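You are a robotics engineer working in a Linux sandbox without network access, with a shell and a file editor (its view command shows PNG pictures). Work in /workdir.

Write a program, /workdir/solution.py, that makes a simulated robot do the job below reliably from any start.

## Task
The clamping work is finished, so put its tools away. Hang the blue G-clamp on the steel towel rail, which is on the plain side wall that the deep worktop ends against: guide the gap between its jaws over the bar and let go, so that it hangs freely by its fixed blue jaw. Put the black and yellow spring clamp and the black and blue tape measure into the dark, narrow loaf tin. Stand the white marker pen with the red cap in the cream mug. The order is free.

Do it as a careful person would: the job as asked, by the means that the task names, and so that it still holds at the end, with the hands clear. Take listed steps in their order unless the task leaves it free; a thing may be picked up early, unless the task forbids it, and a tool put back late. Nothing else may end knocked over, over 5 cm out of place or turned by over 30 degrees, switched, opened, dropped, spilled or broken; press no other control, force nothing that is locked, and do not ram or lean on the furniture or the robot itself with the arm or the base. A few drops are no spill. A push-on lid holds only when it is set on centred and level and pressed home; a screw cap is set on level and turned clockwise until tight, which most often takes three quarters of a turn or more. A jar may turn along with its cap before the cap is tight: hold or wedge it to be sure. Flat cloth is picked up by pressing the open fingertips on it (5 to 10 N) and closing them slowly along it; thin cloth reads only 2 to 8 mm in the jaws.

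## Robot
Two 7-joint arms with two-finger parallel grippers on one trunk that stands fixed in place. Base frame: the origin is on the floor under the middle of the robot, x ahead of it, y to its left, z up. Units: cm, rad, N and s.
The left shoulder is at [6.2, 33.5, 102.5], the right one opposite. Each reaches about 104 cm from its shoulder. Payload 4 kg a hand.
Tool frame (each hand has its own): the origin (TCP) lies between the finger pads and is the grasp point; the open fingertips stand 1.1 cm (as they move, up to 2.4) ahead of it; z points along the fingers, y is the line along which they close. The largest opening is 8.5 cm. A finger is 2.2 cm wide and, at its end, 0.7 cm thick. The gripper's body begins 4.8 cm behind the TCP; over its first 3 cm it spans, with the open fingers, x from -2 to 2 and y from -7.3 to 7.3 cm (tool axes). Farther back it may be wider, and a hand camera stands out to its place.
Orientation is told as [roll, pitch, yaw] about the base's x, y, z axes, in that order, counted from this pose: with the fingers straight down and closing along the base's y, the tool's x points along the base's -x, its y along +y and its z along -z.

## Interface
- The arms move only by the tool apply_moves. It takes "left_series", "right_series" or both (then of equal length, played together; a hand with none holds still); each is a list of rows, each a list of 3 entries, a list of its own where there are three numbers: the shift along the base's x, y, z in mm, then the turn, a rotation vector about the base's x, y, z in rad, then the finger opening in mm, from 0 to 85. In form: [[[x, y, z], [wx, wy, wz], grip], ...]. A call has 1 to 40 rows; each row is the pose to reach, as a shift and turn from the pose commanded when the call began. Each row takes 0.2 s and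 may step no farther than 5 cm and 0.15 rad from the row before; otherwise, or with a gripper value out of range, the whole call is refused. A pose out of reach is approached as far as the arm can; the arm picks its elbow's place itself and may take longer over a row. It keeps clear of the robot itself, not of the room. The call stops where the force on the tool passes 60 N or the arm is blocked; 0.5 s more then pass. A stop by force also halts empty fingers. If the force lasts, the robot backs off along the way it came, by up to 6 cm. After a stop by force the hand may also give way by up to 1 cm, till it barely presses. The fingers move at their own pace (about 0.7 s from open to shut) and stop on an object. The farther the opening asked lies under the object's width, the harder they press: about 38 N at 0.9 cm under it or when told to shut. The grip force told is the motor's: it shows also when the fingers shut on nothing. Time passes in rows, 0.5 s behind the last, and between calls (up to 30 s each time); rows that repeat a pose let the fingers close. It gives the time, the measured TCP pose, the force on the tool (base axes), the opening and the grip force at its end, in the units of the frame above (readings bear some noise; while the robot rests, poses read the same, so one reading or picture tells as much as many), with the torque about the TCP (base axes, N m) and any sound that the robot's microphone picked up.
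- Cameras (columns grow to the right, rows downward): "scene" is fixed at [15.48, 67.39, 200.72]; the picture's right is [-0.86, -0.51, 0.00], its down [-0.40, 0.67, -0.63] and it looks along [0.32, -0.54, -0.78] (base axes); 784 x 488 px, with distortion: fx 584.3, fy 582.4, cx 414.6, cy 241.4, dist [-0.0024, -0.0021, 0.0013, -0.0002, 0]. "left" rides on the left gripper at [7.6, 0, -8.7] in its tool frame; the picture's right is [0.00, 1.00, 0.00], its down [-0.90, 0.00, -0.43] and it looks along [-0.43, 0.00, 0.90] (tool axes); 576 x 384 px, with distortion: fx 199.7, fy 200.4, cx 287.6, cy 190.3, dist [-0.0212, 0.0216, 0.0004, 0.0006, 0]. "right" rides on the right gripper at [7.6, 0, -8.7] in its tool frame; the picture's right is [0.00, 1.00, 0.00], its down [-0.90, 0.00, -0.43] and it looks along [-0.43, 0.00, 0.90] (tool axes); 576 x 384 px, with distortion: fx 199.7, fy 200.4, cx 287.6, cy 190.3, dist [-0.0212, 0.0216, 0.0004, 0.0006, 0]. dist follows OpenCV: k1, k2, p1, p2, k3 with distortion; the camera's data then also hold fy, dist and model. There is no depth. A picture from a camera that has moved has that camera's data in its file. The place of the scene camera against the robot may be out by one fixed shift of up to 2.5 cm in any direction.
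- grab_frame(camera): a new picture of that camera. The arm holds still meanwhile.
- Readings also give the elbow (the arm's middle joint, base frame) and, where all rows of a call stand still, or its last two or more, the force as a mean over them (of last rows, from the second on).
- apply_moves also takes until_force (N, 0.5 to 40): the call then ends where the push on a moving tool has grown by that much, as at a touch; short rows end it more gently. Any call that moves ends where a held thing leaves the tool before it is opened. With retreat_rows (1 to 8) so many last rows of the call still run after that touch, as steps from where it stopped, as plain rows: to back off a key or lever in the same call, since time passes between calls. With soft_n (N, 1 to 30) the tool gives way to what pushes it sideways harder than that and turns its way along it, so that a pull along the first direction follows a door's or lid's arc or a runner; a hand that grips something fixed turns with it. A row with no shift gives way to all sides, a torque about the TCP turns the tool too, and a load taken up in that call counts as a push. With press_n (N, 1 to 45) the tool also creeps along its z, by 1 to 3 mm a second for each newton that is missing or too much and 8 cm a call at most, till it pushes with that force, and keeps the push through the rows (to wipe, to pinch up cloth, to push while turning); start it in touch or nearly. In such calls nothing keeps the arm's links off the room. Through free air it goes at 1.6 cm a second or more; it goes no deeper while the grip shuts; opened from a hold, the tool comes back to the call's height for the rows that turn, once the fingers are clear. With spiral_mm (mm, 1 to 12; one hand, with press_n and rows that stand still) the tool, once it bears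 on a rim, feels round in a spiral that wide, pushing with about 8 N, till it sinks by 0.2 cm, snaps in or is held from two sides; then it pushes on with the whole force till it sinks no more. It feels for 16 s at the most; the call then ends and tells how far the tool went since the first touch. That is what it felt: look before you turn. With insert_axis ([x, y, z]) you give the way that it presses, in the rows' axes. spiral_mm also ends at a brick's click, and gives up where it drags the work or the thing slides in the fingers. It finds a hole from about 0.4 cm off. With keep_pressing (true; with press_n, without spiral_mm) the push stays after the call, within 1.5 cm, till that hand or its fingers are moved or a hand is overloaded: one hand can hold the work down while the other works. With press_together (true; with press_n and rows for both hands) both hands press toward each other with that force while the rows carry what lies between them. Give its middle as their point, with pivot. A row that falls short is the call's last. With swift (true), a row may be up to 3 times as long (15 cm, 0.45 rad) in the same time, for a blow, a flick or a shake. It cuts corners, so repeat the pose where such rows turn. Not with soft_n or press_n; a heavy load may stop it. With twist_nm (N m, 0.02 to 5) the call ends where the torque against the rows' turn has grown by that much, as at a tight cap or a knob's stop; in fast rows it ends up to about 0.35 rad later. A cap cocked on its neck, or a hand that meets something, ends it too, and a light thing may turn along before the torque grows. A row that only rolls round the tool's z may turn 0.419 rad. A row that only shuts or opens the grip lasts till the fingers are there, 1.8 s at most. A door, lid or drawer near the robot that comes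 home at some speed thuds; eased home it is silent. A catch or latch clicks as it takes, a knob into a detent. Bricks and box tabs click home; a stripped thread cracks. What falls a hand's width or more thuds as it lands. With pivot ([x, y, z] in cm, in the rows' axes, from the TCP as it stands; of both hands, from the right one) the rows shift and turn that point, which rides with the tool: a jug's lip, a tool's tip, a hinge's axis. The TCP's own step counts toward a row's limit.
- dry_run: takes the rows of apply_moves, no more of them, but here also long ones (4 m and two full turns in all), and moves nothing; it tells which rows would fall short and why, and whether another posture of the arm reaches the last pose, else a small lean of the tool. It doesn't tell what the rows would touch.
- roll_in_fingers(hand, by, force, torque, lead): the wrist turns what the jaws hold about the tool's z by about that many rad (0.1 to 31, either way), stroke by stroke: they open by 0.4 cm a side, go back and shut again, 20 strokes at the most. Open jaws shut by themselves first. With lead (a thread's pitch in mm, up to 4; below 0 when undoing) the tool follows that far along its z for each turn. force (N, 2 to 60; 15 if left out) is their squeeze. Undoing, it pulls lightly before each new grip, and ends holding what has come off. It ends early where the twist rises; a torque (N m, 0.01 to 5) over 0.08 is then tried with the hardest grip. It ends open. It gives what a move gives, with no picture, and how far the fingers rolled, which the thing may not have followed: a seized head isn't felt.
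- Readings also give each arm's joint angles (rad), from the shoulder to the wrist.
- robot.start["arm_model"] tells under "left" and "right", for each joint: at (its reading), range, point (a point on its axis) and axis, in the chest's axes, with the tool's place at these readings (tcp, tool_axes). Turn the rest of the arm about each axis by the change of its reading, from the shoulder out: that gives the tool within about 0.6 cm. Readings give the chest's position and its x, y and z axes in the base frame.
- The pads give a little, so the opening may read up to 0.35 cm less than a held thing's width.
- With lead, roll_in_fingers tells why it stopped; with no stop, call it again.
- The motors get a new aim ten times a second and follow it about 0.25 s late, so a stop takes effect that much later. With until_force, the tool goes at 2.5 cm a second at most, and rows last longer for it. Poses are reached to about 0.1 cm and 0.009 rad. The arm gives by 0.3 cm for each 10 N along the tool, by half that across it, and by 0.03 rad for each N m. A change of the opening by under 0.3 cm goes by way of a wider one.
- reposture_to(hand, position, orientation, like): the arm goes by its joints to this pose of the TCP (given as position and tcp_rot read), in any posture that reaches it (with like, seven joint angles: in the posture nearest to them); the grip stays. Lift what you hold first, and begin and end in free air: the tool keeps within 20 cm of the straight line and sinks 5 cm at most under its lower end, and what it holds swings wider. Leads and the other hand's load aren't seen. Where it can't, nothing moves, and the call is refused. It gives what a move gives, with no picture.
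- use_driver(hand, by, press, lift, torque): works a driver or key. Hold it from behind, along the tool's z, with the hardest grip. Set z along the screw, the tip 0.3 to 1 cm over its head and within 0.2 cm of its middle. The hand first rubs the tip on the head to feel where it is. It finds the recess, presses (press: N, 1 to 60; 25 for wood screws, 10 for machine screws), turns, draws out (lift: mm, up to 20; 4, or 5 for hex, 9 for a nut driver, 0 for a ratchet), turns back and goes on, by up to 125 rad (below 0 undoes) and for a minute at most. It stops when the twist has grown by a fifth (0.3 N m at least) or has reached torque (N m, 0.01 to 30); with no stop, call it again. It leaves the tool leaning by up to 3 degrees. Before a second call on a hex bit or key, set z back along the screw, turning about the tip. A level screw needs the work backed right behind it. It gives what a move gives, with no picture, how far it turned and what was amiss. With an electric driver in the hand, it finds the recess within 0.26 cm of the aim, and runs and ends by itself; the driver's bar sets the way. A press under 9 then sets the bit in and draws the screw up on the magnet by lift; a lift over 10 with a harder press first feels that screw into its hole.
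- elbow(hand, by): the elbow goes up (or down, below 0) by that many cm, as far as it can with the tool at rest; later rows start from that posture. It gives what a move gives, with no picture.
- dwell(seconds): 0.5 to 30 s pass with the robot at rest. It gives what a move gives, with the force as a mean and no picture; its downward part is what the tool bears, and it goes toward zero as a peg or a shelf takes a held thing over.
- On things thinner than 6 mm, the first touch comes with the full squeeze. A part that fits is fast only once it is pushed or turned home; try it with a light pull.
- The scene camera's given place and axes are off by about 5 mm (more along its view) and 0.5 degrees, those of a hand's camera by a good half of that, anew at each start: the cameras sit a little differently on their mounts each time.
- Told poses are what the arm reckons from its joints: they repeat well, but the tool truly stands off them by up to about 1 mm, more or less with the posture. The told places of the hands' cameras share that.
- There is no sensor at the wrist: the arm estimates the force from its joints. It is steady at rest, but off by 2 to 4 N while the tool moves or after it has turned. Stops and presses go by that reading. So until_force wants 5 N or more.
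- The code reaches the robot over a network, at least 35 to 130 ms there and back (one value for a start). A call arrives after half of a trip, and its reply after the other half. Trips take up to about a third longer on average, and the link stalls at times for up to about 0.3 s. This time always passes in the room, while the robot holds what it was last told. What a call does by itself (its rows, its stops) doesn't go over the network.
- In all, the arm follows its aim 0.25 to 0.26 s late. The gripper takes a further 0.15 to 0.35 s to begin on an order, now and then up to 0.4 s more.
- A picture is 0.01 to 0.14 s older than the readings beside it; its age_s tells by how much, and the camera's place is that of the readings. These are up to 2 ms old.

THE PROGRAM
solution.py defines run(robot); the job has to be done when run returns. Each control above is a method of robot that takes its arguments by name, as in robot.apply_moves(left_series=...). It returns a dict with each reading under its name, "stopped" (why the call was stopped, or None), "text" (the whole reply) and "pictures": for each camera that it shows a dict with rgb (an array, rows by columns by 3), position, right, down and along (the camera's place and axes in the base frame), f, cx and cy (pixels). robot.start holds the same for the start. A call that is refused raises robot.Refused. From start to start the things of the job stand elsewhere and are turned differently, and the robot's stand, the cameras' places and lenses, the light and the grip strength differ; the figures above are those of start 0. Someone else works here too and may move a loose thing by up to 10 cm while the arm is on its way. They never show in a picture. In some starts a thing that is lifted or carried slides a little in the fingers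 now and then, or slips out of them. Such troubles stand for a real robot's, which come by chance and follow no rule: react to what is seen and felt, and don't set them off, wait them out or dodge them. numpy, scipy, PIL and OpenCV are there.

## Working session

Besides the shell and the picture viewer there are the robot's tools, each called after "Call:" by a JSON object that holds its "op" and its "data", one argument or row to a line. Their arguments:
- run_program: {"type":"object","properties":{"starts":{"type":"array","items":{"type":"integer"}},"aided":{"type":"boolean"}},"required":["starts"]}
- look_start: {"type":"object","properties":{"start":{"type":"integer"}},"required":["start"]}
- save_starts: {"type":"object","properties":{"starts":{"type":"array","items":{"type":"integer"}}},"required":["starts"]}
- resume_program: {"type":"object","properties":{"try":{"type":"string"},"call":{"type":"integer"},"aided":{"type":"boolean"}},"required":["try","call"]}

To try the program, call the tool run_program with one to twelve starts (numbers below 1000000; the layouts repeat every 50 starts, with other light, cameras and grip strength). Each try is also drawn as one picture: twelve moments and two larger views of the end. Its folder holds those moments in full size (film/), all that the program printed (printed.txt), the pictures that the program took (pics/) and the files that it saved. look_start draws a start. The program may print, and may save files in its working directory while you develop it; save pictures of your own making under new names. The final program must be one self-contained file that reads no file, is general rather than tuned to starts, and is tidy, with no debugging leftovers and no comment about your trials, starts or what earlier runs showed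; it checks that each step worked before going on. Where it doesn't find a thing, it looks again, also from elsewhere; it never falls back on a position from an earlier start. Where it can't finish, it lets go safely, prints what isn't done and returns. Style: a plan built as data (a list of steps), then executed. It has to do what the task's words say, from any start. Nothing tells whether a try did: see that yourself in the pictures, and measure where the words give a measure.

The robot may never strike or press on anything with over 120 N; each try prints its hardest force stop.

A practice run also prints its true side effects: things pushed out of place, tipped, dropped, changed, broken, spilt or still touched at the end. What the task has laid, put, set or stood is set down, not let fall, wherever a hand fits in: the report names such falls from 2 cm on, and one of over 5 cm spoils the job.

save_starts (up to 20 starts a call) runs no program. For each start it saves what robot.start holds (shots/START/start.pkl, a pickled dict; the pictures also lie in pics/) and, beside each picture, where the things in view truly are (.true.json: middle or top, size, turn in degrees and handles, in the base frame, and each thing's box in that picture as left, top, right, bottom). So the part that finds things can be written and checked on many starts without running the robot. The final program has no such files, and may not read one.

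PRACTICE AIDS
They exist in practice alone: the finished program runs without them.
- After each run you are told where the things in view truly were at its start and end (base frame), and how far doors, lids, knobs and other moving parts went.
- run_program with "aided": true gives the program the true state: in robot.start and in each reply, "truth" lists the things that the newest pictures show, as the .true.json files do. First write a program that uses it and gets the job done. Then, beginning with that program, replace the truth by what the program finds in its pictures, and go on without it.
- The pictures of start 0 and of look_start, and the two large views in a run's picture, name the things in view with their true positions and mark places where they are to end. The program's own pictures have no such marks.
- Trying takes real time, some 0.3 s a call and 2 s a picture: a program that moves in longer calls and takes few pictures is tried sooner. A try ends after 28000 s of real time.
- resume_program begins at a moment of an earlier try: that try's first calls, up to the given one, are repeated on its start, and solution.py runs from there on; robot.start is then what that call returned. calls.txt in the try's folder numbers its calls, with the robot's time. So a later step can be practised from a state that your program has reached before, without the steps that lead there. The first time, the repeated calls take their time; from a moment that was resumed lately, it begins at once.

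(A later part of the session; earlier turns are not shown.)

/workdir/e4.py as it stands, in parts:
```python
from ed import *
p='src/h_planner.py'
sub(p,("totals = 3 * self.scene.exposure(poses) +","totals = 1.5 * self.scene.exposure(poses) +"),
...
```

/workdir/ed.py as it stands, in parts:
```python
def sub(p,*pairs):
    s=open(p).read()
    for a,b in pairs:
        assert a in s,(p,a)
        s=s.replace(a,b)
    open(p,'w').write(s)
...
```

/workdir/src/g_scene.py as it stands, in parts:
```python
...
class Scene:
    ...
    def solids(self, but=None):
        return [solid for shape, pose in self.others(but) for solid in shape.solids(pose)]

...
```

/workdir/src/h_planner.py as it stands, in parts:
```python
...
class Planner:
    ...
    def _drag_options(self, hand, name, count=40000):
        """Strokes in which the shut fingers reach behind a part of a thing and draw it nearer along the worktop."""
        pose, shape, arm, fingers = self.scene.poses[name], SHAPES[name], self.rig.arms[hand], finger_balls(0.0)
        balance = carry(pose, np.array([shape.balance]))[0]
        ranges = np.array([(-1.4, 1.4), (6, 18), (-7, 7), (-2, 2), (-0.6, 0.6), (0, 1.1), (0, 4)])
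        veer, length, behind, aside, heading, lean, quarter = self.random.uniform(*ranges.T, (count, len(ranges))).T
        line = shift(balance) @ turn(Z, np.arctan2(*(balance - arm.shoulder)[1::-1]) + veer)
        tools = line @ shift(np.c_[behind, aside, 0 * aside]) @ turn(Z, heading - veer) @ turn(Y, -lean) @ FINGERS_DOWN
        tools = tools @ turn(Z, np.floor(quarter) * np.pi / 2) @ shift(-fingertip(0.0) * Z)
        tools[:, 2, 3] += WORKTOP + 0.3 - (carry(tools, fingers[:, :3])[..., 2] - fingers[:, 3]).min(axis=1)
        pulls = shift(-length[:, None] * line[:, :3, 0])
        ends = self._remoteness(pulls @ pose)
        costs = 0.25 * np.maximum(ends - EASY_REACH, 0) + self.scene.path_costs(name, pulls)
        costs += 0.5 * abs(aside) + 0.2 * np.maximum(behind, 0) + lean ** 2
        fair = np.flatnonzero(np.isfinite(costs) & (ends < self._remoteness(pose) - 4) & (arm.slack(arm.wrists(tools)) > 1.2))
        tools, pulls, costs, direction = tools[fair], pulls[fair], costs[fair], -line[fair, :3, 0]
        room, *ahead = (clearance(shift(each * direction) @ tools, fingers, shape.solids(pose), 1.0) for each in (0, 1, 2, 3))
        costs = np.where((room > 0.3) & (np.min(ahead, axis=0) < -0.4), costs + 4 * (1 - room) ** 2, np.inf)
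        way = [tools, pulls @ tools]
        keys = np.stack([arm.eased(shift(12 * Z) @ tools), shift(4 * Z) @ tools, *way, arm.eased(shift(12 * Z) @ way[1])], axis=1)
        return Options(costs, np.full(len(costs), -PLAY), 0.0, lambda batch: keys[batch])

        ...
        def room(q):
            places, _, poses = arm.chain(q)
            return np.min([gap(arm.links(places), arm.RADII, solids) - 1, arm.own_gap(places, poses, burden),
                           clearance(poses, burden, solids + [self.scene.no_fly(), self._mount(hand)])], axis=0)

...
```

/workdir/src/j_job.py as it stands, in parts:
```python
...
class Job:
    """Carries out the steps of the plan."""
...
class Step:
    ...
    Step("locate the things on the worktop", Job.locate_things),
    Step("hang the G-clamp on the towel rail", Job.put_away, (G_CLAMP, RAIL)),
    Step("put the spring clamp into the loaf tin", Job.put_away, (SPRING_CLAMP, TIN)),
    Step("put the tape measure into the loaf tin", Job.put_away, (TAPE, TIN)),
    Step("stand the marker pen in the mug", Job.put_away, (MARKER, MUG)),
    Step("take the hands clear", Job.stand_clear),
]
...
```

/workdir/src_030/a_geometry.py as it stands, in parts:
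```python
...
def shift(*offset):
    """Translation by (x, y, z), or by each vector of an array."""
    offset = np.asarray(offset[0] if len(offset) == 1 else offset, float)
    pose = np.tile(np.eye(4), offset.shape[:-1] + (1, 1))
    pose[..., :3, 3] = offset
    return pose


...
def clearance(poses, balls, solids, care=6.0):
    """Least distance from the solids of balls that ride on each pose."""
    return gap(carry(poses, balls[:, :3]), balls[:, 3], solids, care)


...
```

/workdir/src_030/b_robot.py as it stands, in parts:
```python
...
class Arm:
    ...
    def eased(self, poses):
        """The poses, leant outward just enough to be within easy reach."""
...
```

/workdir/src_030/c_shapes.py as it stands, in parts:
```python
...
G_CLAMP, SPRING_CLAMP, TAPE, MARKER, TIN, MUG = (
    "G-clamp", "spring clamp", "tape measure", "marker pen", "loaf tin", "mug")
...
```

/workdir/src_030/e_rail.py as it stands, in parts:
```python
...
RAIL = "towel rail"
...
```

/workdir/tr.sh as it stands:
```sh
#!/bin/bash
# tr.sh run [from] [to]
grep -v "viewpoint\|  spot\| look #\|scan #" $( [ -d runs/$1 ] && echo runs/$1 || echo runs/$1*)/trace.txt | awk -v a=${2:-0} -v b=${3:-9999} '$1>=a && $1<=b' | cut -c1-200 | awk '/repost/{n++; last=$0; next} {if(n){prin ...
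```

Call:
{"op": "run_program", "data": {
  "starts": [51,55,63,67,70,81,83,87],
  "aided": true
}}

```text
start 51: the program ran to its end; ended at 79 s after 35 calls; force stops 0; side effects: none; picture: runs/031_start51/film.png
truly, at the start (base frame, cm): spring clamp middle [71.7, 21.3, 91.2], turned 29.0 degrees; loaf tin middle [62.9, 41.7, 93.5], turned -45.0 degrees; tape measure middle [47.6, 34.6, 93.3], turned 10.0 degrees; marker pen middle [40.6, 49.9, 90.9], turned 132.0 degrees; mug top [46.6, 56.6, 90.7], turned 135.0 degrees; g clamp middle [86.6, 11.4, 91.3], turned -82.0 degrees; towel rail top [79.6, -51.2, 110.7], turned -45.0 degrees; mug middle [45.4, 57.9, 94.7], turned 135.0 degrees
truly, at the end (base frame, cm): spring clamp middle [71.7, 21.3, 91.2], turned 29.0 degrees; loaf tin middle [62.9, 41.7, 93.5], turned -45.0 degrees; tape measure middle [47.6, 34.6, 93.3], turned 10.0 degrees; marker pen middle [40.6, 49.9, 90.9], turned 132.0 degrees; g clamp middle [86.6, 11.4, 91.3], turned -82.0 degrees; towel rail top [79.6, -51.2, 110.7], turned -45.0 degrees
truly, parts that move: spare battery release button turns from 0 (shut) to 14 (open) degrees: -0 at the start, -0 to -0 on the way, -0 at the end; meter dial turns from 0 (shut) to 165 (open) degrees: 0 at the start, 0 to 0 on the way, 0 at the end
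All the tools are put away.
sim time 79 pictures 10

start 55: the program ran to its end; ended at 159 s after 62 calls; force stops 0; side effects: none; picture: runs/031_start55/film.png
truly, at the start (base frame, cm): spring clamp middle [64.3, 22.5, 91.2], turned -158.0 degrees; loaf tin middle [55.8, 41.7, 93.5], turned -45.0 degrees; tape measure middle [33.0, 41.8, 93.3], turned -128.0 degrees; marker pen middle [39.0, 54.6, 90.9], turned -154.0 degrees; mug top [25.7, 67.3, 90.7], turned 176.0 degrees; g clamp middle [79.7, 8.3, 91.3], turned -24.0 degrees; towel rail top [72.5, -51.2, 110.7], turned -45.0 degrees
truly, at the end (base frame, cm): spring clamp middle [64.3, 22.5, 91.2], turned -158.0 degrees; loaf tin middle [55.8, 41.7, 93.5], turned -45.0 degrees; tape measure middle [33.0, 41.8, 93.3], turned -128.0 degrees; marker pen middle [39.0, 54.6, 90.9], turned -154.0 degrees; g clamp middle [69.2, 10.9, 91.3], turned -24.0 degrees; towel rail top [72.5, -51.2, 110.7], turned -45.0 degrees
truly, parts that move: spare battery release button turns from 0 (shut) to 14 (open) degrees: -0 at the start, -0 to -0 on the way, -0 at the end; meter dial turns from 0 (shut) to 165 (open) degrees: 0 at the start, 0 to 0 on the way, 0 at the end; cleaning cupboard left door turns from 0 (shut) to 100 (open) degrees: 0 at the start, 0 to 0 on the way, 0 at the end
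All the tools are put away.
sim time 159 pictures 17

start 63: the program ran to its end; ended at 161 s after 63 calls; force stops 0; side effects: none; picture: runs/031_start63/film.png
truly, at the start (base frame, cm): spring clamp middle [62.1, 19.5, 91.2], turned -45.0 degrees; loaf tin middle [62.9, 34.6, 93.5], turned -45.0 degrees; tape measure middle [42.7, 33.5, 93.3], turned 154.0 degrees; marker pen middle [45.8, 51.1, 90.9], turned 30.0 degrees; mug top [30.1, 57.4, 90.7], turned 108.0 degrees; g clamp middle [86.3, 3.7, 91.3], turned -148.0 degrees; towel rail top [79.5, -58.3, 110.7], turned -45.0 degrees
truly, at the end (base frame, cm): spring clamp middle [62.1, 19.5, 91.2], turned -45.0 degrees; loaf tin middle [62.9, 34.6, 93.5], turned -45.0 degrees; tape measure middle [42.7, 33.5, 93.3], turned 154.0 degrees; marker pen middle [45.8, 51.1, 90.9], turned 30.0 degrees; mug top [30.1, 57.4, 90.7], turned 108.0 degrees; g clamp middle [74.0, 7.2, 91.3], turned -165.0 degrees; towel rail top [79.5, -58.3, 110.7], turned -45.0 degrees; mug middle [29.6, 59.1, 94.7], turned 108.0 degrees
truly, parts that move: spare battery release button turns from 0 (shut) to 14 (open) degrees: -0 at the start, -0 to -0 on the way, -0 at the end
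All the tools are put away.
sim time 161 pictures 16

start 67: the program ran to its end; ended at 128 s after 53 calls; force stops 0; side effects: none; picture: runs/031_start67/film.png
truly, at the start (base frame, cm): spring clamp middle [66.4, 13.9, 91.2], turned 145.0 degrees; loaf tin middle [62.9, 34.6, 93.5], turned -45.0 degrees; tape measure middle [49.5, 33.1, 93.3], turned -39.0 degrees; marker pen middle [45.3, 41.6, 90.9], turned 53.0 degrees; mug top [41.9, 54.0, 90.7], turned -45.0 degrees; g clamp middle [86.8, -2.0, 91.3], turned 114.0 degrees; towel rail top [79.5, -58.3, 110.7], turned -45.0 degrees; mug middle [43.2, 52.7, 94.7], turned -45.0 degrees; 13 amp fuse middle [59.3, 50.5, 90.3], turned 35.0 degrees
truly, at the end (base frame, cm): spring clamp middle [66.4, 13.9, 91.2], turned 145.0 degrees; loaf tin middle [62.9, 34.6, 93.5], turned -45.0 degrees; tape measure middle [49.5, 33.1, 93.3], turned -39.0 degrees; marker pen middle [45.3, 41.6, 90.9], turned 53.0 degrees; g clamp middle [84.2, 1.0, 91.3], turned 115.0 degrees; towel rail top [79.5, -58.3, 110.7], turned -45.0 degrees; mug middle [43.2, 52.7, 94.7], turned -45.0 degrees
truly, parts that move: top tool drawer slides from 0 (shut) to 420 (open) mm: 0 at the start, 0 to 0 on the way, 0 at the end; spare battery release button turns from 0 (shut) to 14 (open) degrees: -0 at the start, -0 to -0 on the way, -0 at the end
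All the tools are put away.
sim time 128 pictures 14

start 70: the program ran to its end; ended at 126 s after 44 calls; force stops 0; side effects: none; picture: runs/031_start70/film.png
truly, at the start (base frame, cm): spring clamp middle [69.2, 26.6, 91.2], turned -45.0 degrees; loaf tin middle [70.0, 41.7, 93.5], turned -45.0 degrees; tape measure middle [53.8, 36.8, 93.3], turned -65.0 degrees; marker pen middle [45.0, 67.0, 90.9], turned -74.0 degrees; mug top [51.9, 50.9, 90.7], turned 139.0 degrees; g clamp middle [90.7, 11.0, 91.3], turned 166.0 degrees; towel rail top [86.6, -51.3, 110.7], turned -45.0 degrees; mug middle [50.5, 52.1, 94.7], turned 139.0 degrees
truly, at the end (base frame, cm): spring clamp middle [69.2, 26.6, 91.2], turned -45.0 degrees; loaf tin middle [70.0, 41.7, 93.5], turned -45.0 degrees; tape measure middle [53.8, 36.8, 93.3], turned -65.0 degrees; marker pen middle [45.0, 67.0, 90.9], turned -74.0 degrees; g clamp middle [86.8, 12.1, 91.3], turned 167.0 degrees; towel rail top [86.6, -51.3, 110.7], turned -45.0 degrees
truly, parts that move: spare battery release button turns from 0 (shut) to 14 (open) degrees: -0 at the start, -0 to -0 on the way, -0 at the end; cleaning cupboard left door turns from 0 (shut) to 100 (open) degrees: 0 at the start, 0 to 0 on the way, 0 at the end
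All the tools are put away.
sim time 126 pictures 13

start 81: the program ran to its end; ended at 207 s after 76 calls; force stops 0; side effects: none; picture: runs/031_start81/film.png
truly, at the start (base frame, cm): spring clamp middle [62.1, 19.5, 91.2], turned -45.0 degrees; loaf tin middle [62.9, 34.6, 93.5], turned -45.0 degrees; tape measure middle [45.6, 28.3, 93.3], turned 132.0 degrees; marker pen middle [41.2, 40.4, 90.9], turned -54.0 degrees; mug top [35.6, 58.8, 90.7], turned 64.0 degrees; g clamp middle [84.3, 2.4, 91.3], turned 171.0 degrees; towel rail top [79.5, -58.3, 110.7], turned -45.0 degrees; mug middle [36.4, 60.4, 94.7], turned 64.0 degrees; 13 amp fuse middle [59.3, 50.5, 90.3], turned 35.0 degrees
truly, at the end (base frame, cm): spring clamp middle [62.1, 19.5, 91.2], turned -45.0 degrees; loaf tin middle [62.9, 34.6, 93.5], turned -45.0 degrees; tape measure middle [45.6, 28.3, 93.3], turned 132.0 degrees; marker pen middle [41.2, 40.4, 90.9], turned -54.0 degrees; g clamp middle [76.6, 3.6, 91.3], turned 166.0 degrees; towel rail top [79.5, -58.3, 110.7], turned -45.0 degrees
truly, parts that move: spare battery release button turns from 0 (shut) to 14 (open) degrees: -0 at the start, -0 to -0 on the way, -0 at the end; meter dial turns from 0 (shut) to 165 (open) degrees: 0 at the start, 0 to 0 on the way, 0 at the end; cleaning cupboard left door turns from 0 (shut) to 100 (open) degrees: 0 at the start, 0 to 0 on the way, 0 at the end
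drag: the G-clamp is no longer where it was
All the tools are put away.
sim time 207 pictures 19

start 83: the program ran to its end; ended at 123 s after 43 calls; force stops 0; side effects: none; picture: runs/031_start83/film.png
truly, at the start (base frame, cm): spring clamp middle [70.3, 26.0, 91.2], turned -47.0 degrees; loaf tin middle [70.0, 41.7, 93.5], turned -45.0 degrees; tape measure middle [53.4, 38.6, 93.3], turned 135.0 degrees; marker pen middle [35.8, 51.1, 90.9], turned 127.0 degrees; mug top [46.3, 58.6, 90.7], turned -126.0 degrees; g clamp middle [88.7, 17.3, 91.3], turned -157.0 degrees; towel rail top [86.6, -51.2, 110.7], turned -45.0 degrees; mug middle [45.2, 57.2, 94.7], turned -126.0 degrees
truly, at the end (base frame, cm): spring clamp middle [70.3, 26.0, 91.2], turned -47.0 degrees; loaf tin middle [70.0, 41.7, 93.5], turned -45.0 degrees; tape measure middle [53.4, 38.6, 93.3], turned 135.0 degrees; marker pen middle [35.8, 51.1, 90.9], turned 127.0 degrees; g clamp middle [78.2, 13.2, 91.2], turned -151.0 degrees; towel rail top [86.6, -51.2, 110.7], turned -45.0 degrees
truly, parts that move: top tool drawer slides from 0 (shut) to 420 (open) mm: 0 at the start, 0 to 0 on the way, 0 at the end; spare battery release button turns from 0 (shut) to 14 (open) degrees: -0 at the start, -0 to -0 on the way, -0 at the end; cleaning cupboard left door turns from 0 (shut) to 100 (open) degrees: 0 at the start, 0 to 0 on the way, 0 at the end
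All the tools are put away.
sim time 123 pictures 13

start 87: the program ran to its end; ended at 179 s after 65 calls; force stops 0; side effects: none; picture: runs/031_start87/film.png
truly, at the start (base frame, cm): spring clamp middle [62.1, 19.5, 91.2], turned -45.0 degrees; loaf tin middle [62.9, 34.7, 93.5], turned -45.0 degrees; tape measure middle [52.0, 29.4, 93.3], turned 166.0 degrees; marker pen middle [41.3, 36.4, 90.9], turned 88.0 degrees; mug top [31.9, 58.3, 90.7], turned 102.0 degrees; g clamp middle [82.3, 5.7, 91.3], turned 111.0 degrees; towel rail top [79.6, -58.3, 110.7], turned -45.0 degrees; mug middle [31.5, 60.1, 94.7], turned 102.0 degrees; red lead plug middle [43.4, 80.0, 94.3], turned -45.0 degrees; black lead plug middle [41.7, 81.7, 94.3], turned -45.0 degrees; black test lead middle [49.8, 71.4, 90.5]; meter dial middle [46.5, 84.7, 93.9], turned to 0.0 degrees (shut 0.0, open 165.0); red test lead middle [52.3, 73.9, 90.5]; multimeter middle [47.3, 85.6, 91.9], turned -45.0 degrees; bit screwdriver middle [22.6, 93.7, 91.4], turned 153.0 degrees; 13 amp fuse middle [59.3, 50.5, 90.3], turned 35.0 degrees
truly, at the end (base frame, cm): spring clamp middle [62.1, 19.5, 91.2], turned -45.0 degrees; loaf tin middle [62.9, 34.7, 93.5], turned -45.0 degrees; tape measure middle [52.0, 29.4, 93.3], turned 166.0 degrees; marker pen middle [41.3, 36.4, 90.9], turned 88.0 degrees; g clamp middle [78.0, 10.6, 91.3], turned 115.0 degrees; towel rail top [79.6, -58.3, 110.7], turned -45.0 degrees; mug middle [31.5, 60.1, 94.7], turned 102.0 degrees
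truly, parts that move: meter dial turns from 0 (shut) to 165 (open) degrees: 0 at the start, 0 to 0 on the way, 0 at the end; spare battery release button turns from 0 (shut) to 14 (open) degrees: -0 at the start, -0 to -0 on the way, -0 at the end; top tool drawer slides from 0 (shut) to 420 (open) mm: 0 at the start, 0 to 0 on the way, 0 at the end; cleaning cupboard left door turns from 0 (shut) to 100 (open) degrees: 0 at the start, 0 to 0 on the way, 0 at the end
All the tools are put away.
sim time 179 pictures 17
```

```bash
cd /workdir && for r in runs/031*; do echo == $r; grep "DRAG\|best grasp\|!!!!!" $r/trace.txt | cut -c1-170; done; ./tr.sh 031_start67 50 130; ./tr.sh 031_start70 60 100
```

```text
== runs/031_start51
  44.7  22    best grasp G-clamp left c19.3 lean30 w2.3
  79.3  26 !!!!! All the tools are put away.
== runs/031_start55
  52.3  23    best grasp G-clamp left c11.5 lean24 w7.7
  52.3  27 DRAG G-clamp left c1.8 lean24 w-2.0 from (79.5 8.9 91.0 y-22) to (72.2 10.5 91.1 y-22) tip [ 0.7  0.4 -0.4]
 100.3  35    best grasp G-clamp left c10.0 lean11 w7.7
 100.3  36 DRAG G-clamp left c1.8 lean12 w-2.0 from (73.8 10.2 91.1 y-21) to (67.0 11.6 91.1 y-21) tip [ 0.8  0.5 -0.6]
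 132.5  46    best grasp G-clamp left c9.6 lean0 w7.7
 158.7  48 !!!!! All the tools are put away.
== runs/031_start63
  49.3  27    best grasp G-clamp right c21.4 lean36 w2.2
  49.3  29 DRAG G-clamp right c3.7 lean36 w-2.0 from (86.5 4.2 91.0 y-145) to (77.8 8.8 91.1 y-145) tip [ 1.   0.9 -0. ]
  88.9  36    best grasp G-clamp left c11.5 lean24 w7.7
  88.9  38 DRAG G-clamp left c3.5 lean20 w-2.0 from (81.5 8.1 91.1 y-170) to (72.9 6.8 91.1 y-170) tip [ 4.7  0.3 -0.5]
 129.8  47    best grasp G-clamp right c9.5 lean23 w7.7
 161.3  52 !!!!! All the tools are put away.
== runs/031_start67
  52.4  25    best grasp G-clamp right c7.9 lean45 w2.3
  52.4  26 DRAG G-clamp left c8.6 lean34 w-2.0 from (86.8 -1.9 91.0 y114) to (82.6 2.7 91.0 y114) tip [ 3.9  0.7 -0.3]
  93.2  33    best grasp G-clamp right c7.2 lean45 w2.3
 128.3  36 !!!!! All the tools are put away.
== runs/031_start70
  68.0  41    best grasp G-clamp left c13.3 lean36 w7.7
  68.0  42 DRAG G-clamp left c5.8 lean37 w-2.0 from (91.3 10.7 91.0 y167) to (84.9 12.5 91.0 y167) tip [ 3.6  0.4 -0.1]
 101.5  49    best grasp G-clamp left c11.3 lean36 w7.7
 126.4  52 !!!!! All the tools are put away.
== runs/031_start81
  57.5  31    best grasp G-clamp left c13.0 lean36 w7.7
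  57.5  33 DRAG G-clamp right c3.6 lean33 w-2.0 from (84.5 2.3 91.0 y171) to (78.3 3.4 91.0 y171) tip [ 4.2  0.4 -0.1]
  82.7  34 !!!!! drag: the G-clamp is no longer where it was
  91.1  41    best grasp G-clamp left c17.9 lean36 w2.2
  91.1  42 DRAG G-clamp left c4.5 lean37 w-2.0 from (90.0 -3.1 91.0 y159) to (77.8 4.2 91.0 y159) tip [ 4.3 -0.  -0.1]
 136.5  50    best grasp G-clamp left c11.6 lean24 w7.7
 136.5  52 DRAG G-clamp left c4.7 lean32 w-2.0 from (79.7 4.2 91.0 y164) to (73.5 3.5 91.0 y164) tip [ 2.6  0.7 -0.1]
 167.2  63    best grasp G-clamp right c7.6 lean45 w2.3
 207.0  67 !!!!! All the tools are put away.
== runs/031_start83
  54.2  28    best grasp G-clamp left c16.3 lean37 w2.2
  54.2  31 DRAG G-clamp left c3.7 lean24 w-2.0 from (88.9 17.4 91.0 y-156) to (77.2 11.7 91.0 y-156) tip [ 4.3  0.7 -0.4]
  97.4  38    best grasp G-clamp left c11.2 lean24 w7.7
 123.4  41 !!!!! All the tools are put away.
== runs/031_start87
  67.6  28    best grasp G-clamp right c8.0 lean45 w2.3
  67.6  30 DRAG G-clamp left c4.4 lean26 w-2.0 from (82.3 5.4 91.0 y111) to (76.9 9.2 91.0 y111) tip [ 0.5  0.3 -0.2]
 107.8  38    best grasp G-clamp right c9.0 lean44 w2.3
 107.8  39 DRAG G-clamp left c3.9 lean14 w-2.0 from (79.7 5.5 91.0 y115) to (77.5 11.9 91.0 y115) tip [ 4.7  0.4 -0.3]
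 139.0  48    best grasp G-clamp right c8.0 lean45 w2.3
 179.4  52 !!!!! All the tools are put away.
 52.4 20 repost l (65.6 21.3 111.2 y-76) w8.50/0 F [-1. 1. 1.] x2
 52.4 21 ===== True
 52.4 21 ===== drag
 52.4 25 best grasp G-clamp right c7.9 lean45 w2.3
 52.4 26 DRAG G-clamp left c8.6 lean34 w-2.0 from (86.8 -1.9 91.0 y114) to (82.6 2.7 91.0 y114) tip [ 3.9 0.7 -0.3]
 68.8 26 repost l (83.6 2.4 104.6 y-136) w8.50/0 F [ 2. 3. -1.] x5
 72.3 27 mv l (83.6 2.3 104.7 y-136) w0.00/34 F [-0. 0. -1.] 
 76.1 27 mv l (84.3 1.9 96.7 y-137) w0.00/34 F [ 2. -0. -0.] 
 76.1 27 confirm #10l G-clamp True
 79.2 27 mv l (84.1 1.8 92.7 y-136) w0.00/34 F [-2. 1. 1.] 
 82.2 27 mv l (80.1 6.4 92.8 y-136) w0.00/35 F [ 2. -3. 4.] 
 84.6 27 mv l (80.0 6.4 104.5 y-136) w0.00/34 F [ 0. -2. -0.] 
 86.6 27 mv l (80.0 6.4 104.5 y-136) w8.50/0 F [-1. -1. 0.] 
 93.2 28 repost l (78.5 5.7 111.0 y-58) w8.50/0 F [-0. -1. -1.] x2
 93.2 33 best grasp G-clamp right c7.2 lean45 w2.3
 93.2 34 PICK G-clamp right c7.2 lean45 w2.3 at[-3.6 0.2 0.2] z[ 0. -0.59 -0.81] y[-1. -0. 0.] bite0.93
 111.6 34 repost r (84.9 -3.0 104.5 y23) w8.50/0 F [-1. -4. 8.] x5
 114.2 35 mv r (84.9 -3.0 104.5 y24) w4.37/0 F [-1. -3. 7.] 
 118.4 35 mv r (81.5 -4.1 96.2 y24) w4.37/0 F [ 1. -0. 1.] 
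 118.4 36 confirm #13r G-clamp True
 118.4 36 ===== True
 118.4 36 ===== take the hands clear
 121.0 36 mv r (84.9 -3.1 104.4 y24) w4.37/0 F [ 1. 1. -0.] 
 128.3 36 repost r (31.0 -32.8 130.6 y91) w4.37/0 F [ 4. 2. -4.] x3
 128.3 36 ===== True
 128.3 36 !!!!! All the tools are put away.
 68.0 36 repost l (49.8 47.0 116.1 y62) w8.50/0 F [-3. 1. 3.] x4
 68.0 38 ===== True
 68.0 38 ===== drag
 68.0 41 best grasp G-clamp left c13.3 lean36 w7.7
 68.0 42 DRAG G-clamp left c5.8 lean37 w-2.0 from (91.3 10.7 91.0 y167) to (84.9 12.5 91.0 y167) tip [ 3.6 0.4 -0.1]
 82.6 42 repost l (86.3 11.7 104.9 y-20) w8.50/0 F [-4. 1. 3.] x4
 85.3 42 mv l (86.3 11.7 104.9 y-19) w0.00/32 F [-3. 1. 4.] 
 89.1 42 mv l (86.2 11.6 96.9 y-19) w0.00/32 F [ 0. -2. -0.] 
 89.1 43 confirm #9l G-clamp True
 92.2 43 mv l (86.2 11.6 92.9 y-19) w0.00/31 F [1. 0. 1.] 
 95.4 43 mv l (79.8 13.5 93.1 y-20) w0.00/29 F [ 2. -0. 0.] 
 97.7 43 mv l (79.7 13.5 104.7 y-19) w0.00/31 F [ 0. -1. -3.] 
 99.5 43 mv l (79.7 13.4 104.7 y-19) w8.50/0 F [ 0. -1. -2.] 
```

```bash
cd /workdir && python3 - <<'EOF'
from ed import sub
sub('src/h_planner.py',("""        room, *ahead = (clearance(shift(each * direction) @ tools, fingers, shape.solids(pose), 1.0) for each in (0, 1, 2, 3))
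        costs = np.where((room > 0.3) & (np.min(ahead, axis=0) < -0.4), costs + 4 * (1 - room) ** 2, np.inf)
        way = [tools, pulls @ tools]
        keys = np.stack([arm.eased(shift(12 * Z) @ tools), shift(4 * Z) @ tools, *way, arm.eased(shift(12 * Z) @ way[1])], axis=1)
""","""        room = np.array([clearance(shift(each * direction) @ tools, fingers, shape.solids(pose), 1.0) for each in range(4)])
        costs = np.where((room[0] > 0.3) & (room.min(axis=0) < -0.4), costs + 4 * (1 - room[0]) ** 2, np.inf)
        drawn = shift((room < 0).argmax(axis=0)[:, None] * direction) @ pulls @ tools
        keys = np.stack([arm.eased(shift(12 * Z) @ tools), shift(4 * Z) @ tools, tools, drawn, arm.eased(shift(12 * Z) @ drawn)], axis=1)
"""))
sub('src/j_job.py',("""    Step("hang the G-clamp on the towel rail", Job.put_away, (G_CLAMP, RAIL)),
""",""),("""    Step("take the hands clear", Job.stand_clear),""","""    Step("hang the G-clamp on the towel rail", Job.put_away, (G_CLAMP, RAIL)),
    Step("take the hands clear", Job.stand_clear),"""))
EOF
./build.sh dev
```

```text
2397 solution.py
```

Call:
{"op": "run_program", "data": {
  "starts": [51,55,63,83,101,105,113,117,120,133,137,152],
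  "aided": true
}}

```text
start 51: the program ran to its end; ended at 534 s after 223 calls; force stops 0; side effects: none; picture: runs/032_start51/film.png
truly, at the start (base frame, cm): spring clamp middle [71.7, 21.3, 91.2], turned 29.0 degrees; loaf tin middle [62.9, 41.7, 93.5], turned -45.0 degrees; tape measure middle [47.6, 34.6, 93.3], turned 10.0 degrees; marker pen middle [40.6, 49.9, 90.9], turned 132.0 degrees; mug top [46.6, 56.6, 90.7], turned 135.0 degrees; g clamp middle [86.6, 11.4, 91.3], turned -82.0 degrees; towel rail top [79.6, -51.2, 110.7], turned -45.0 degrees; mug middle [45.4, 57.9, 94.7], turned 135.0 degrees
truly, at the end (base frame, cm): spring clamp middle [61.1, 42.6, 91.6], turned 126.0 degrees; loaf tin middle [62.9, 41.7, 93.5], turned -45.0 degrees; tape measure middle [69.2, 35.6, 93.7], turned 45.0 degrees; marker pen middle [47.0, 55.7, 97.4], turned 96.0 degrees; g clamp middle [79.0, -52.6, 103.3], turned 117.0 degrees; towel rail top [79.6, -51.2, 110.7], turned -45.0 degrees
truly, parts that move: spare battery release button turns from 0 (shut) to 14 (open) degrees: -0 at the start, -0 to -0 on the way, -0 at the end; meter dial turns from 0 (shut) to 165 (open) degrees: 0 at the start, 0 to 0 on the way, 0 at the end; cleaning cupboard left door turns from 0 (shut) to 100 (open) degrees: 0 at the start, 0 to 0 on the way, 0 at the end; top tool drawer slides from 0 (shut) to 420 (open) mm: 0 at the start, 0 to 0 on the way, 0 at the end
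All the tools are put away.
sim time 534 pictures 53

start 55: the program ran to its end; ended at 522 s after 224 calls; force stops 0; side effects: none; picture: runs/032_start55/film.png
truly, at the start (base frame, cm): spring clamp middle [64.3, 22.5, 91.2], turned -158.0 degrees; loaf tin middle [55.8, 41.7, 93.5], turned -45.0 degrees; tape measure middle [33.0, 41.8, 93.3], turned -128.0 degrees; marker pen middle [39.0, 54.6, 90.9], turned -154.0 degrees; mug top [25.7, 67.3, 90.7], turned 176.0 degrees; g clamp middle [79.7, 8.3, 91.3], turned -24.0 degrees; towel rail top [72.5, -51.2, 110.7], turned -45.0 degrees
truly, at the end (base frame, cm): spring clamp middle [56.1, 45.5, 91.6], turned -42.0 degrees; loaf tin middle [55.8, 41.7, 93.5], turned -45.0 degrees; tape measure middle [60.1, 36.2, 93.7], turned -141.0 degrees; marker pen middle [24.8, 68.8, 97.3], turned 121.0 degrees; g clamp middle [72.5, -51.9, 103.2], turned -43.0 degrees; towel rail top [72.5, -51.2, 110.7], turned -45.0 degrees
truly, parts that move: spare battery release button turns from 0 (shut) to 14 (open) degrees: -0 at the start, -0 to -0 on the way, -0 at the end; meter dial turns from 0 (shut) to 165 (open) degrees: 0 at the start, 0 to 0 on the way, 0 at the end; top tool drawer slides from 0 (shut) to 420 (open) mm: 0 at the start, 0 to 0 on the way, 0 at the end; second tool drawer slides from 0 (shut) to 420 (open) mm: 0 at the start, 0 to 0 on the way, 0 at the end
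stand the marker pen in the mug: the marker pen left the fingers
hang the G-clamp on the towel rail: the G-clamp left the fingers
hang the G-clamp on the towel rail: the G-clamp left the fingers
All the tools are put away.
sim time 522 pictures 55

start 63: the program ran to its end; ended at 522 s after 218 calls; force stops 0; side effects: none; picture: runs/032_start63/film.png
truly, at the start (base frame, cm): spring clamp middle [62.1, 19.5, 91.2], turned -45.0 degrees; loaf tin middle [62.9, 34.6, 93.5], turned -45.0 degrees; tape measure middle [42.7, 33.5, 93.3], turned 154.0 degrees; marker pen middle [45.8, 51.1, 90.9], turned 30.0 degrees; mug top [30.1, 57.4, 90.7], turned 108.0 degrees; g clamp middle [86.3, 3.7, 91.3], turned -148.0 degrees; towel rail top [79.5, -58.3, 110.7], turned -45.0 degrees
truly, at the end (base frame, cm): spring clamp middle [66.3, 34.0, 91.6], turned -45.0 degrees; loaf tin middle [62.9, 34.7, 93.5], turned -45.0 degrees; tape measure middle [59.9, 37.3, 93.7], turned 135.0 degrees; marker pen middle [29.0, 58.5, 97.2], turned 125.0 degrees; mug top [30.1, 57.4, 90.7], turned 108.0 degrees; g clamp middle [73.1, -65.7, 103.2], turned -39.0 degrees; towel rail top [79.5, -58.3, 110.7], turned -45.0 degrees; mug middle [29.6, 59.1, 94.7], turned 108.0 degrees
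truly, parts that move: top tool drawer slides from 0 (shut) to 420 (open) mm: 0 at the start, 0 to 0 on the way, 0 at the end; meter dial turns from 0 (shut) to 165 (open) degrees: 0 at the start, 0 to 0 on the way, 0 at the end; spare battery release button turns from 0 (shut) to 14 (open) degrees: -0 at the start, -0 to -0 on the way, -0 at the end; cleaning cupboard left door turns from 0 (shut) to 100 (open) degrees: 0 at the start, 0 to 0 on the way, 0 at the end
hang the G-clamp on the towel rail: the G-clamp left the fingers
hang the G-clamp on the towel rail: the G-clamp left the fingers
All the tools are put away.
sim time 522 pictures 55

start 83: the program ran to its end; ended at 465 s after 185 calls; force stops 0; side effects: none; picture: runs/032_start83/film.png
truly, at the start (base frame, cm): spring clamp middle [70.3, 26.0, 91.2], turned -47.0 degrees; loaf tin middle [70.0, 41.7, 93.5], turned -45.0 degrees; tape measure middle [53.4, 38.6, 93.3], turned 135.0 degrees; marker pen middle [35.8, 51.1, 90.9], turned 127.0 degrees; mug top [46.3, 58.6, 90.7], turned -126.0 degrees; g clamp middle [88.7, 17.3, 91.3], turned -157.0 degrees; towel rail top [86.6, -51.2, 110.7], turned -45.0 degrees; mug middle [45.2, 57.2, 94.7], turned -126.0 degrees
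truly, at the end (base frame, cm): spring clamp middle [73.4, 40.8, 91.6], turned -47.0 degrees; loaf tin middle [70.1, 41.7, 93.5], turned -45.0 degrees; tape measure middle [64.4, 45.9, 93.7], turned -134.0 degrees; marker pen middle [45.9, 60.2, 97.2], turned 102.0 degrees; g clamp middle [77.4, -61.3, 103.2], turned -42.0 degrees; towel rail top [86.6, -51.2, 110.7], turned -45.0 degrees
truly, parts that move: spare battery release button turns from 0 (shut) to 14 (open) degrees: -0 at the start, -0 to -0 on the way, -0 at the end; meter dial turns from 0 (shut) to 165 (open) degrees: 0 at the start, 0 to 0 on the way, 0 at the end; top tool drawer slides from 0 (shut) to 420 (open) mm: 0 at the start, 0 to 0 on the way, 0 at the end; second tool drawer slides from 0 (shut) to 420 (open) mm: 0 at the start, 0 to 0 on the way, 0 at the end; cleaning cupboard left door turns from 0 (shut) to 100 (open) degrees: 0 at the start, 0 to 0 on the way, 0 at the end
All the tools are put away.
sim time 465 pictures 45

start 101: the program ran to its end; ended at 538 s after 216 calls; force stops 0; side effects: none; picture: runs/032_start101/film.png
truly, at the start (base frame, cm): spring clamp middle [71.7, 21.3, 91.2], turned 29.0 degrees; loaf tin middle [62.9, 41.7, 93.5], turned -45.0 degrees; tape measure middle [47.6, 34.5, 93.3], turned 10.0 degrees; marker pen middle [40.6, 49.9, 90.9], turned 132.0 degrees; mug top [46.7, 56.6, 90.7], turned 135.0 degrees; g clamp middle [86.6, 11.4, 91.3], turned -82.0 degrees; towel rail top [79.5, -51.3, 110.7], turned -45.0 degrees; mug middle [45.4, 57.8, 94.7], turned 135.0 degrees
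truly, at the end (base frame, cm): spring clamp middle [60.7, 43.0, 91.6], turned 125.0 degrees; loaf tin middle [62.9, 41.7, 93.5], turned -45.0 degrees; tape measure middle [68.8, 35.1, 93.7], turned 43.0 degrees; marker pen middle [46.4, 56.0, 97.4], turned 95.0 degrees; mug top [46.7, 56.6, 90.7], turned 135.0 degrees; g clamp middle [79.2, -52.3, 103.2], turned -132.0 degrees; towel rail top [79.5, -51.3, 110.7], turned -45.0 degrees
truly, parts that move: spare battery release button turns from 0 (shut) to 14 (open) degrees: -0 at the start, -0 to -0 on the way, -0 at the end; meter dial turns from 0 (shut) to 165 (open) degrees: 0 at the start, 0 to 0 on the way, 0 at the end; cleaning cupboard left door turns from 0 (shut) to 100 (open) degrees: 0 at the start, 0 to 0 on the way, 0 at the end; top tool drawer slides from 0 (shut) to 420 (open) mm: 0 at the start, 0 to 0 on the way, 0 at the end
put the spring clamp into the loaf tin: the spring clamp left the fingers
All the tools are put away.
sim time 538 pictures 50

start 105: the program ran to its end; ended at 433 s after 191 calls; force stops 0; side effects: none; picture: runs/032_start105/film.png
truly, at the start (base frame, cm): spring clamp middle [64.3, 22.5, 91.2], turned -158.0 degrees; loaf tin middle [55.8, 41.7, 93.5], turned -45.0 degrees; tape measure middle [33.0, 41.8, 93.3], turned -128.0 degrees; marker pen middle [39.0, 54.6, 90.9], turned -154.0 degrees; mug top [25.7, 67.3, 90.7], turned 176.0 degrees; g clamp middle [79.7, 8.3, 91.3], turned -24.0 degrees; towel rail top [72.5, -51.2, 110.7], turned -45.0 degrees; 13 amp fuse middle [52.2, 57.6, 90.3], turned 35.0 degrees; mug middle [23.9, 67.5, 94.7], turned 176.0 degrees; flat bit middle [70.7, 42.0, 90.3], turned -5.0 degrees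; scorched heating element middle [66.9, 57.8, 91.4], turned -75.0 degrees
truly, at the end (base frame, cm): spring clamp middle [56.1, 46.1, 91.7], turned -38.0 degrees; loaf tin middle [56.1, 42.0, 93.5], turned -46.0 degrees; tape measure middle [59.3, 36.2, 95.0], turned -136.0 degrees; marker pen middle [24.9, 68.8, 97.2], turned 126.0 degrees; mug top [25.7, 67.3, 90.7], turned 176.0 degrees; g clamp middle [68.6, -55.8, 103.2], turned -17.0 degrees; towel rail top [72.5, -51.2, 110.7], turned -45.0 degrees
truly, parts that move: spare battery release button turns from 0 (shut) to 14 (open) degrees: -0 at the start, -0 to -0 on the way, -0 at the end; top tool drawer slides from 0 (shut) to 420 (open) mm: 0 at the start, 0 to 0 on the way, 0 at the end; cleaning cupboard left door turns from 0 (shut) to 100 (open) degrees: 0 at the start, 0 to 0 on the way, 0 at the end; meter dial turns from 0 (shut) to 165 (open) degrees: 0 at the start, 0 to 0 on the way, 0 at the end
put the spring clamp into the loaf tin: no grasp of the spring clamp leads to the loaf tin
put the tape measure into the loaf tin: the loaf tin is no longer where it was
All the tools are put away.
sim time 433 pictures 52

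start 113: the program ran to its end; ended at 524 s after 222 calls; force stops 0; side effects: none; picture: runs/032_start113/film.png
truly, at the start (base frame, cm): spring clamp middle [62.1, 19.5, 91.2], turned -45.0 degrees; loaf tin middle [62.9, 34.7, 93.5], turned -45.0 degrees; tape measure middle [42.7, 33.6, 93.3], turned 154.0 degrees; marker pen middle [45.8, 51.1, 90.9], turned 30.0 degrees; mug top [30.1, 57.4, 90.7], turned 108.0 degrees; g clamp middle [86.3, 3.7, 91.3], turned -148.0 degrees; towel rail top [79.6, -58.3, 110.7], turned -45.0 degrees
truly, at the end (base frame, cm): spring clamp middle [66.8, 33.9, 91.6], turned -45.0 degrees; loaf tin middle [63.4, 34.7, 93.5], turned -44.0 degrees; tape measure middle [57.5, 40.8, 93.7], turned -133.0 degrees; marker pen middle [29.7, 59.0, 97.2], turned 117.0 degrees; mug top [30.1, 57.4, 90.7], turned 108.0 degrees; g clamp middle [72.5, -66.0, 103.2], turned -22.0 degrees; towel rail top [79.6, -58.3, 110.7], turned -45.0 degrees; mug middle [29.5, 59.1, 94.7], turned 108.0 degrees
truly, parts that move: spare battery release button turns from 0 (shut) to 14 (open) degrees: -0 at the start, -0 to -0 on the way, -0 at the end; meter dial turns from 0 (shut) to 165 (open) degrees: 0 at the start, 0 to 0 on the way, 0 at the end; top tool drawer slides from 0 (shut) to 420 (open) mm: 0 at the start, 0 to 0 on the way, 0 at the end; second tool drawer slides from 0 (shut) to 420 (open) mm: 0 at the start, 0 to 0 on the way, 0 at the end
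put the tape measure into the loaf tin: the tape measure left the fingers
hang the G-clamp on the towel rail: the left hand met something 2.0 cm before its aim
All the tools are put away.
sim time 524 pictures 56

start 117: the program ran to its end; ended at 454 s after 186 calls; force stops 0; side effects: none; picture: runs/032_start117/film.png
truly, at the start (base frame, cm): spring clamp middle [66.4, 13.9, 91.2], turned 145.0 degrees; loaf tin middle [62.9, 34.7, 93.5], turned -45.0 degrees; tape measure middle [49.5, 33.2, 93.3], turned -39.0 degrees; marker pen middle [45.2, 41.6, 90.9], turned 53.0 degrees; mug top [41.9, 54.0, 90.7], turned -45.0 degrees; g clamp middle [86.8, -1.9, 91.3], turned 114.0 degrees; towel rail top [79.6, -58.3, 110.7], turned -45.0 degrees
truly, at the end (base frame, cm): spring clamp middle [62.7, 31.4, 91.6], turned 140.0 degrees; loaf tin middle [62.9, 34.7, 93.5], turned -45.0 degrees; tape measure middle [66.8, 29.2, 93.7], turned -20.0 degrees; marker pen middle [41.8, 54.2, 97.4], turned -85.0 degrees; mug top [41.9, 54.0, 90.7], turned -45.0 degrees; g clamp middle [80.1, -58.6, 103.2], turned -47.0 degrees; towel rail top [79.6, -58.3, 110.7], turned -45.0 degrees; mug middle [43.2, 52.7, 94.7], turned -45.0 degrees
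truly, parts that move: spare battery release button turns from 0 (shut) to 14 (open) degrees: -0 at the start, -0 to -0 on the way, -0 at the end; meter dial turns from 0 (shut) to 165 (open) degrees: 0 at the start, 0 to 0 on the way, 0 at the end; top tool drawer slides from 0 (shut) to 420 (open) mm: 0 at the start, 0 to 0 on the way, 0 at the end; spray bottle trigger turns from 0 (shut) to 20 (open) degrees: -0 at the start, -0 to -0 on the way, -0 at the end
All the tools are put away.
sim time 454 pictures 43

start 120: the program ran to its end; ended at 477 s after 203 calls; force stops 0; side effects: none; picture: runs/032_start120/film.png
truly, at the start (base frame, cm): spring clamp middle [69.2, 26.6, 91.2], turned -45.0 degrees; loaf tin middle [70.0, 41.7, 93.5], turned -45.0 degrees; tape measure middle [53.8, 36.8, 93.3], turned -65.0 degrees; marker pen middle [45.0, 67.0, 90.9], turned -74.0 degrees; mug top [51.9, 50.9, 90.7], turned 139.0 degrees; g clamp middle [90.7, 11.0, 91.3], turned 166.0 degrees; towel rail top [86.6, -51.3, 110.7], turned -45.0 degrees; mug middle [50.5, 52.1, 94.7], turned 139.0 degrees
truly, at the end (base frame, cm): spring clamp middle [69.9, 46.0, 91.6], turned -40.0 degrees; loaf tin middle [70.2, 42.0, 93.5], turned -44.0 degrees; tape measure middle [75.3, 36.1, 93.7], turned -134.0 degrees; marker pen middle [52.5, 49.1, 97.3], turned -76.0 degrees; g clamp middle [77.4, -61.4, 103.2], turned -158.0 degrees; towel rail top [86.6, -51.3, 110.7], turned -45.0 degrees
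truly, parts that move: top tool drawer slides from 0 (shut) to 420 (open) mm: 0 at the start, 0 to 0 on the way, 0 at the end; meter dial turns from 0 (shut) to 165 (open) degrees: 0 at the start, 0 to 0 on the way, 0 at the end; second tool drawer slides from 0 (shut) to 420 (open) mm: 0 at the start, 0 to 0 on the way, 0 at the end; spare battery release button turns from 0 (shut) to 14 (open) degrees: -0 at the start, -0 to -0 on the way, -0 at the end
put the spring clamp into the loaf tin: the spring clamp is no longer where it was
put the tape measure into the loaf tin: the left hand met something 3.4 cm before its aim
All the tools are put away.
sim time 477 pictures 52

start 133: the program ran to its end; ended at 630 s after 256 calls; force stops 0; side effects: g clamp on the floor; picture: runs/032_start133/film.png
truly, at the start (base frame, cm): spring clamp middle [70.3, 26.0, 91.2], turned -47.0 degrees; loaf tin middle [70.0, 41.7, 93.5], turned -45.0 degrees; tape measure middle [53.4, 38.6, 93.3], turned 135.0 degrees; marker pen middle [35.8, 51.1, 90.9], turned 127.0 degrees; mug top [46.3, 58.6, 90.7], turned -126.0 degrees; g clamp middle [88.7, 17.3, 91.3], turned -157.0 degrees; towel rail top [86.6, -51.3, 110.7], turned -45.0 degrees
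truly, at the end (base frame, cm): spring clamp middle [68.1, 43.1, 91.6], turned 124.0 degrees; loaf tin middle [70.2, 42.0, 93.5], turned -47.0 degrees; tape measure middle [75.4, 35.1, 93.7], turned -142.0 degrees; marker pen middle [46.4, 57.7, 97.4], turned 93.0 degrees; mug top [46.3, 58.6, 90.7], turned -126.0 degrees; g clamp middle [24.3, -7.9, 3.1], turned -110.0 degrees; towel rail top [86.6, -51.3, 110.7], turned -45.0 degrees
truly, parts that move: top tool drawer slides from 0 (shut) to 420 (open) mm: 0 at the start, 0 to 0 on the way, 0 at the end; second tool drawer slides from 0 (shut) to 420 (open) mm: 0 at the start, 0 to 0 on the way, 0 at the end; meter dial turns from 0 (shut) to 165 (open) degrees: 0 at the start, 0 to 0 on the way, 0 at the end; spare battery release button turns from 0 (shut) to 14 (open) degrees: -0 at the start, -0 to -0 on the way, -0 at the end
put the spring clamp into the loaf tin: the spring clamp left the fingers
put the tape measure into the loaf tin: the left hand met something 1.6 cm before its aim
hang the G-clamp on the towel rail: the G-clamp left the fingers
hang the G-clamp on the towel rail: the G-clamp was not found
hang the G-clamp on the towel rail: the G-clamp was not found
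hang the G-clamp on the towel rail: the G-clamp was not found
Not done: hang the G-clamp on the towel rail
sim time 630 pictures 74

start 137: the program ran to its end; ended at 383 s after 160 calls; force stops 0; side effects: none; picture: runs/032_start137/film.png
truly, at the start (base frame, cm): spring clamp middle [62.1, 19.5, 91.2], turned -45.0 degrees; loaf tin middle [62.9, 34.7, 93.5], turned -45.0 degrees; tape measure middle [52.0, 29.4, 93.3], turned 166.0 degrees; marker pen middle [41.3, 36.4, 90.9], turned 88.0 degrees; mug top [31.9, 58.3, 90.7], turned 102.0 degrees; g clamp middle [82.3, 5.7, 91.3], turned 111.0 degrees; towel rail top [79.6, -58.3, 110.7], turned -45.0 degrees; 13 amp fuse middle [59.3, 50.5, 90.3], turned 35.0 degrees; mug middle [31.5, 60.1, 94.7], turned 102.0 degrees
truly, at the end (base frame, cm): spring clamp middle [66.7, 34.1, 91.6], turned -50.0 degrees; loaf tin middle [63.5, 35.3, 93.5], turned -46.0 degrees; tape measure middle [58.1, 39.6, 93.7], turned -132.0 degrees; marker pen middle [30.9, 59.7, 97.3], turned 128.0 degrees; mug top [31.9, 58.3, 90.7], turned 102.0 degrees; g clamp middle [84.7, -53.8, 103.2], turned -53.0 degrees; towel rail top [79.6, -58.3, 110.7], turned -45.0 degrees; mug middle [31.5, 60.1, 94.7], turned 102.0 degrees
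truly, parts that move: spare battery release button turns from 0 (shut) to 14 (open) degrees: -0 at the start, -0 to -0 on the way, -0 at the end; top tool drawer slides from 0 (shut) to 420 (open) mm: 0 at the start, 0 to 0 on the way, 0 at the end; second tool drawer slides from 0 (shut) to 420 (open) mm: 0 at the start, 0 to 0 on the way, 0 at the end; meter dial turns from 0 (shut) to 165 (open) degrees: 0 at the start, 0 to 0 on the way, 0 at the end
All the tools are put away.
sim time 383 pictures 39

start 152: the program ran to its end; ended at 620 s after 259 calls; force stops 0; side effects: none; picture: runs/032_start152/film.png
truly, at the start (base frame, cm): spring clamp middle [77.7, -0.2, 91.2], turned -90.0 degrees; loaf tin middle [89.0, 10.0, 93.5], turned -90.0 degrees; tape measure middle [76.0, 17.3, 93.3], turned 46.0 degrees; marker pen middle [76.3, 46.8, 90.9], turned -120.0 degrees; mug top [87.0, 50.4, 90.7], turned -7.0 degrees; g clamp middle [83.9, -27.1, 91.3], turned -123.0 degrees; towel rail top [35.0, -67.5, 110.7], turned -90.0 degrees
truly, at the end (base frame, cm): spring clamp middle [89.5, 11.8, 91.7], turned 83.0 degrees; loaf tin middle [89.3, 10.1, 93.5], turned -91.0 degrees; tape measure middle [89.2, 1.2, 93.7], turned -2.0 degrees; marker pen middle [87.2, 50.0, 97.4], turned -26.0 degrees; mug top [87.0, 50.4, 90.7], turned -7.0 degrees; g clamp middle [29.7, -67.9, 103.2], turned -65.0 degrees; towel rail top [35.0, -67.5, 110.7], turned -90.0 degrees
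truly, parts that move: spare battery release button turns from 0 (shut) to 14 (open) degrees: -0 at the start, -0 to -0 on the way, -0 at the end; top tool drawer slides from 0 (shut) to 420 (open) mm: 0 at the start, 0 to 0 on the way, 0 at the end; meter dial turns from 0 (shut) to 165 (open) degrees: 0 at the start, 0 to 0 on the way, 0 at the end; second tool drawer slides from 0 (shut) to 420 (open) mm: 0 at the start, 0 to 0 on the way, 0 at the end; spray bottle trigger turns from 0 (shut) to 20 (open) degrees: -0 at the start, -0 to -0 on the way, -0 at the end
stand the marker pen in the mug: the marker pen is no longer where it was
hang the G-clamp on the towel rail: the right hand has no way to the towel rail any more
All the tools are put away.
sim time 620 pictures 57
```

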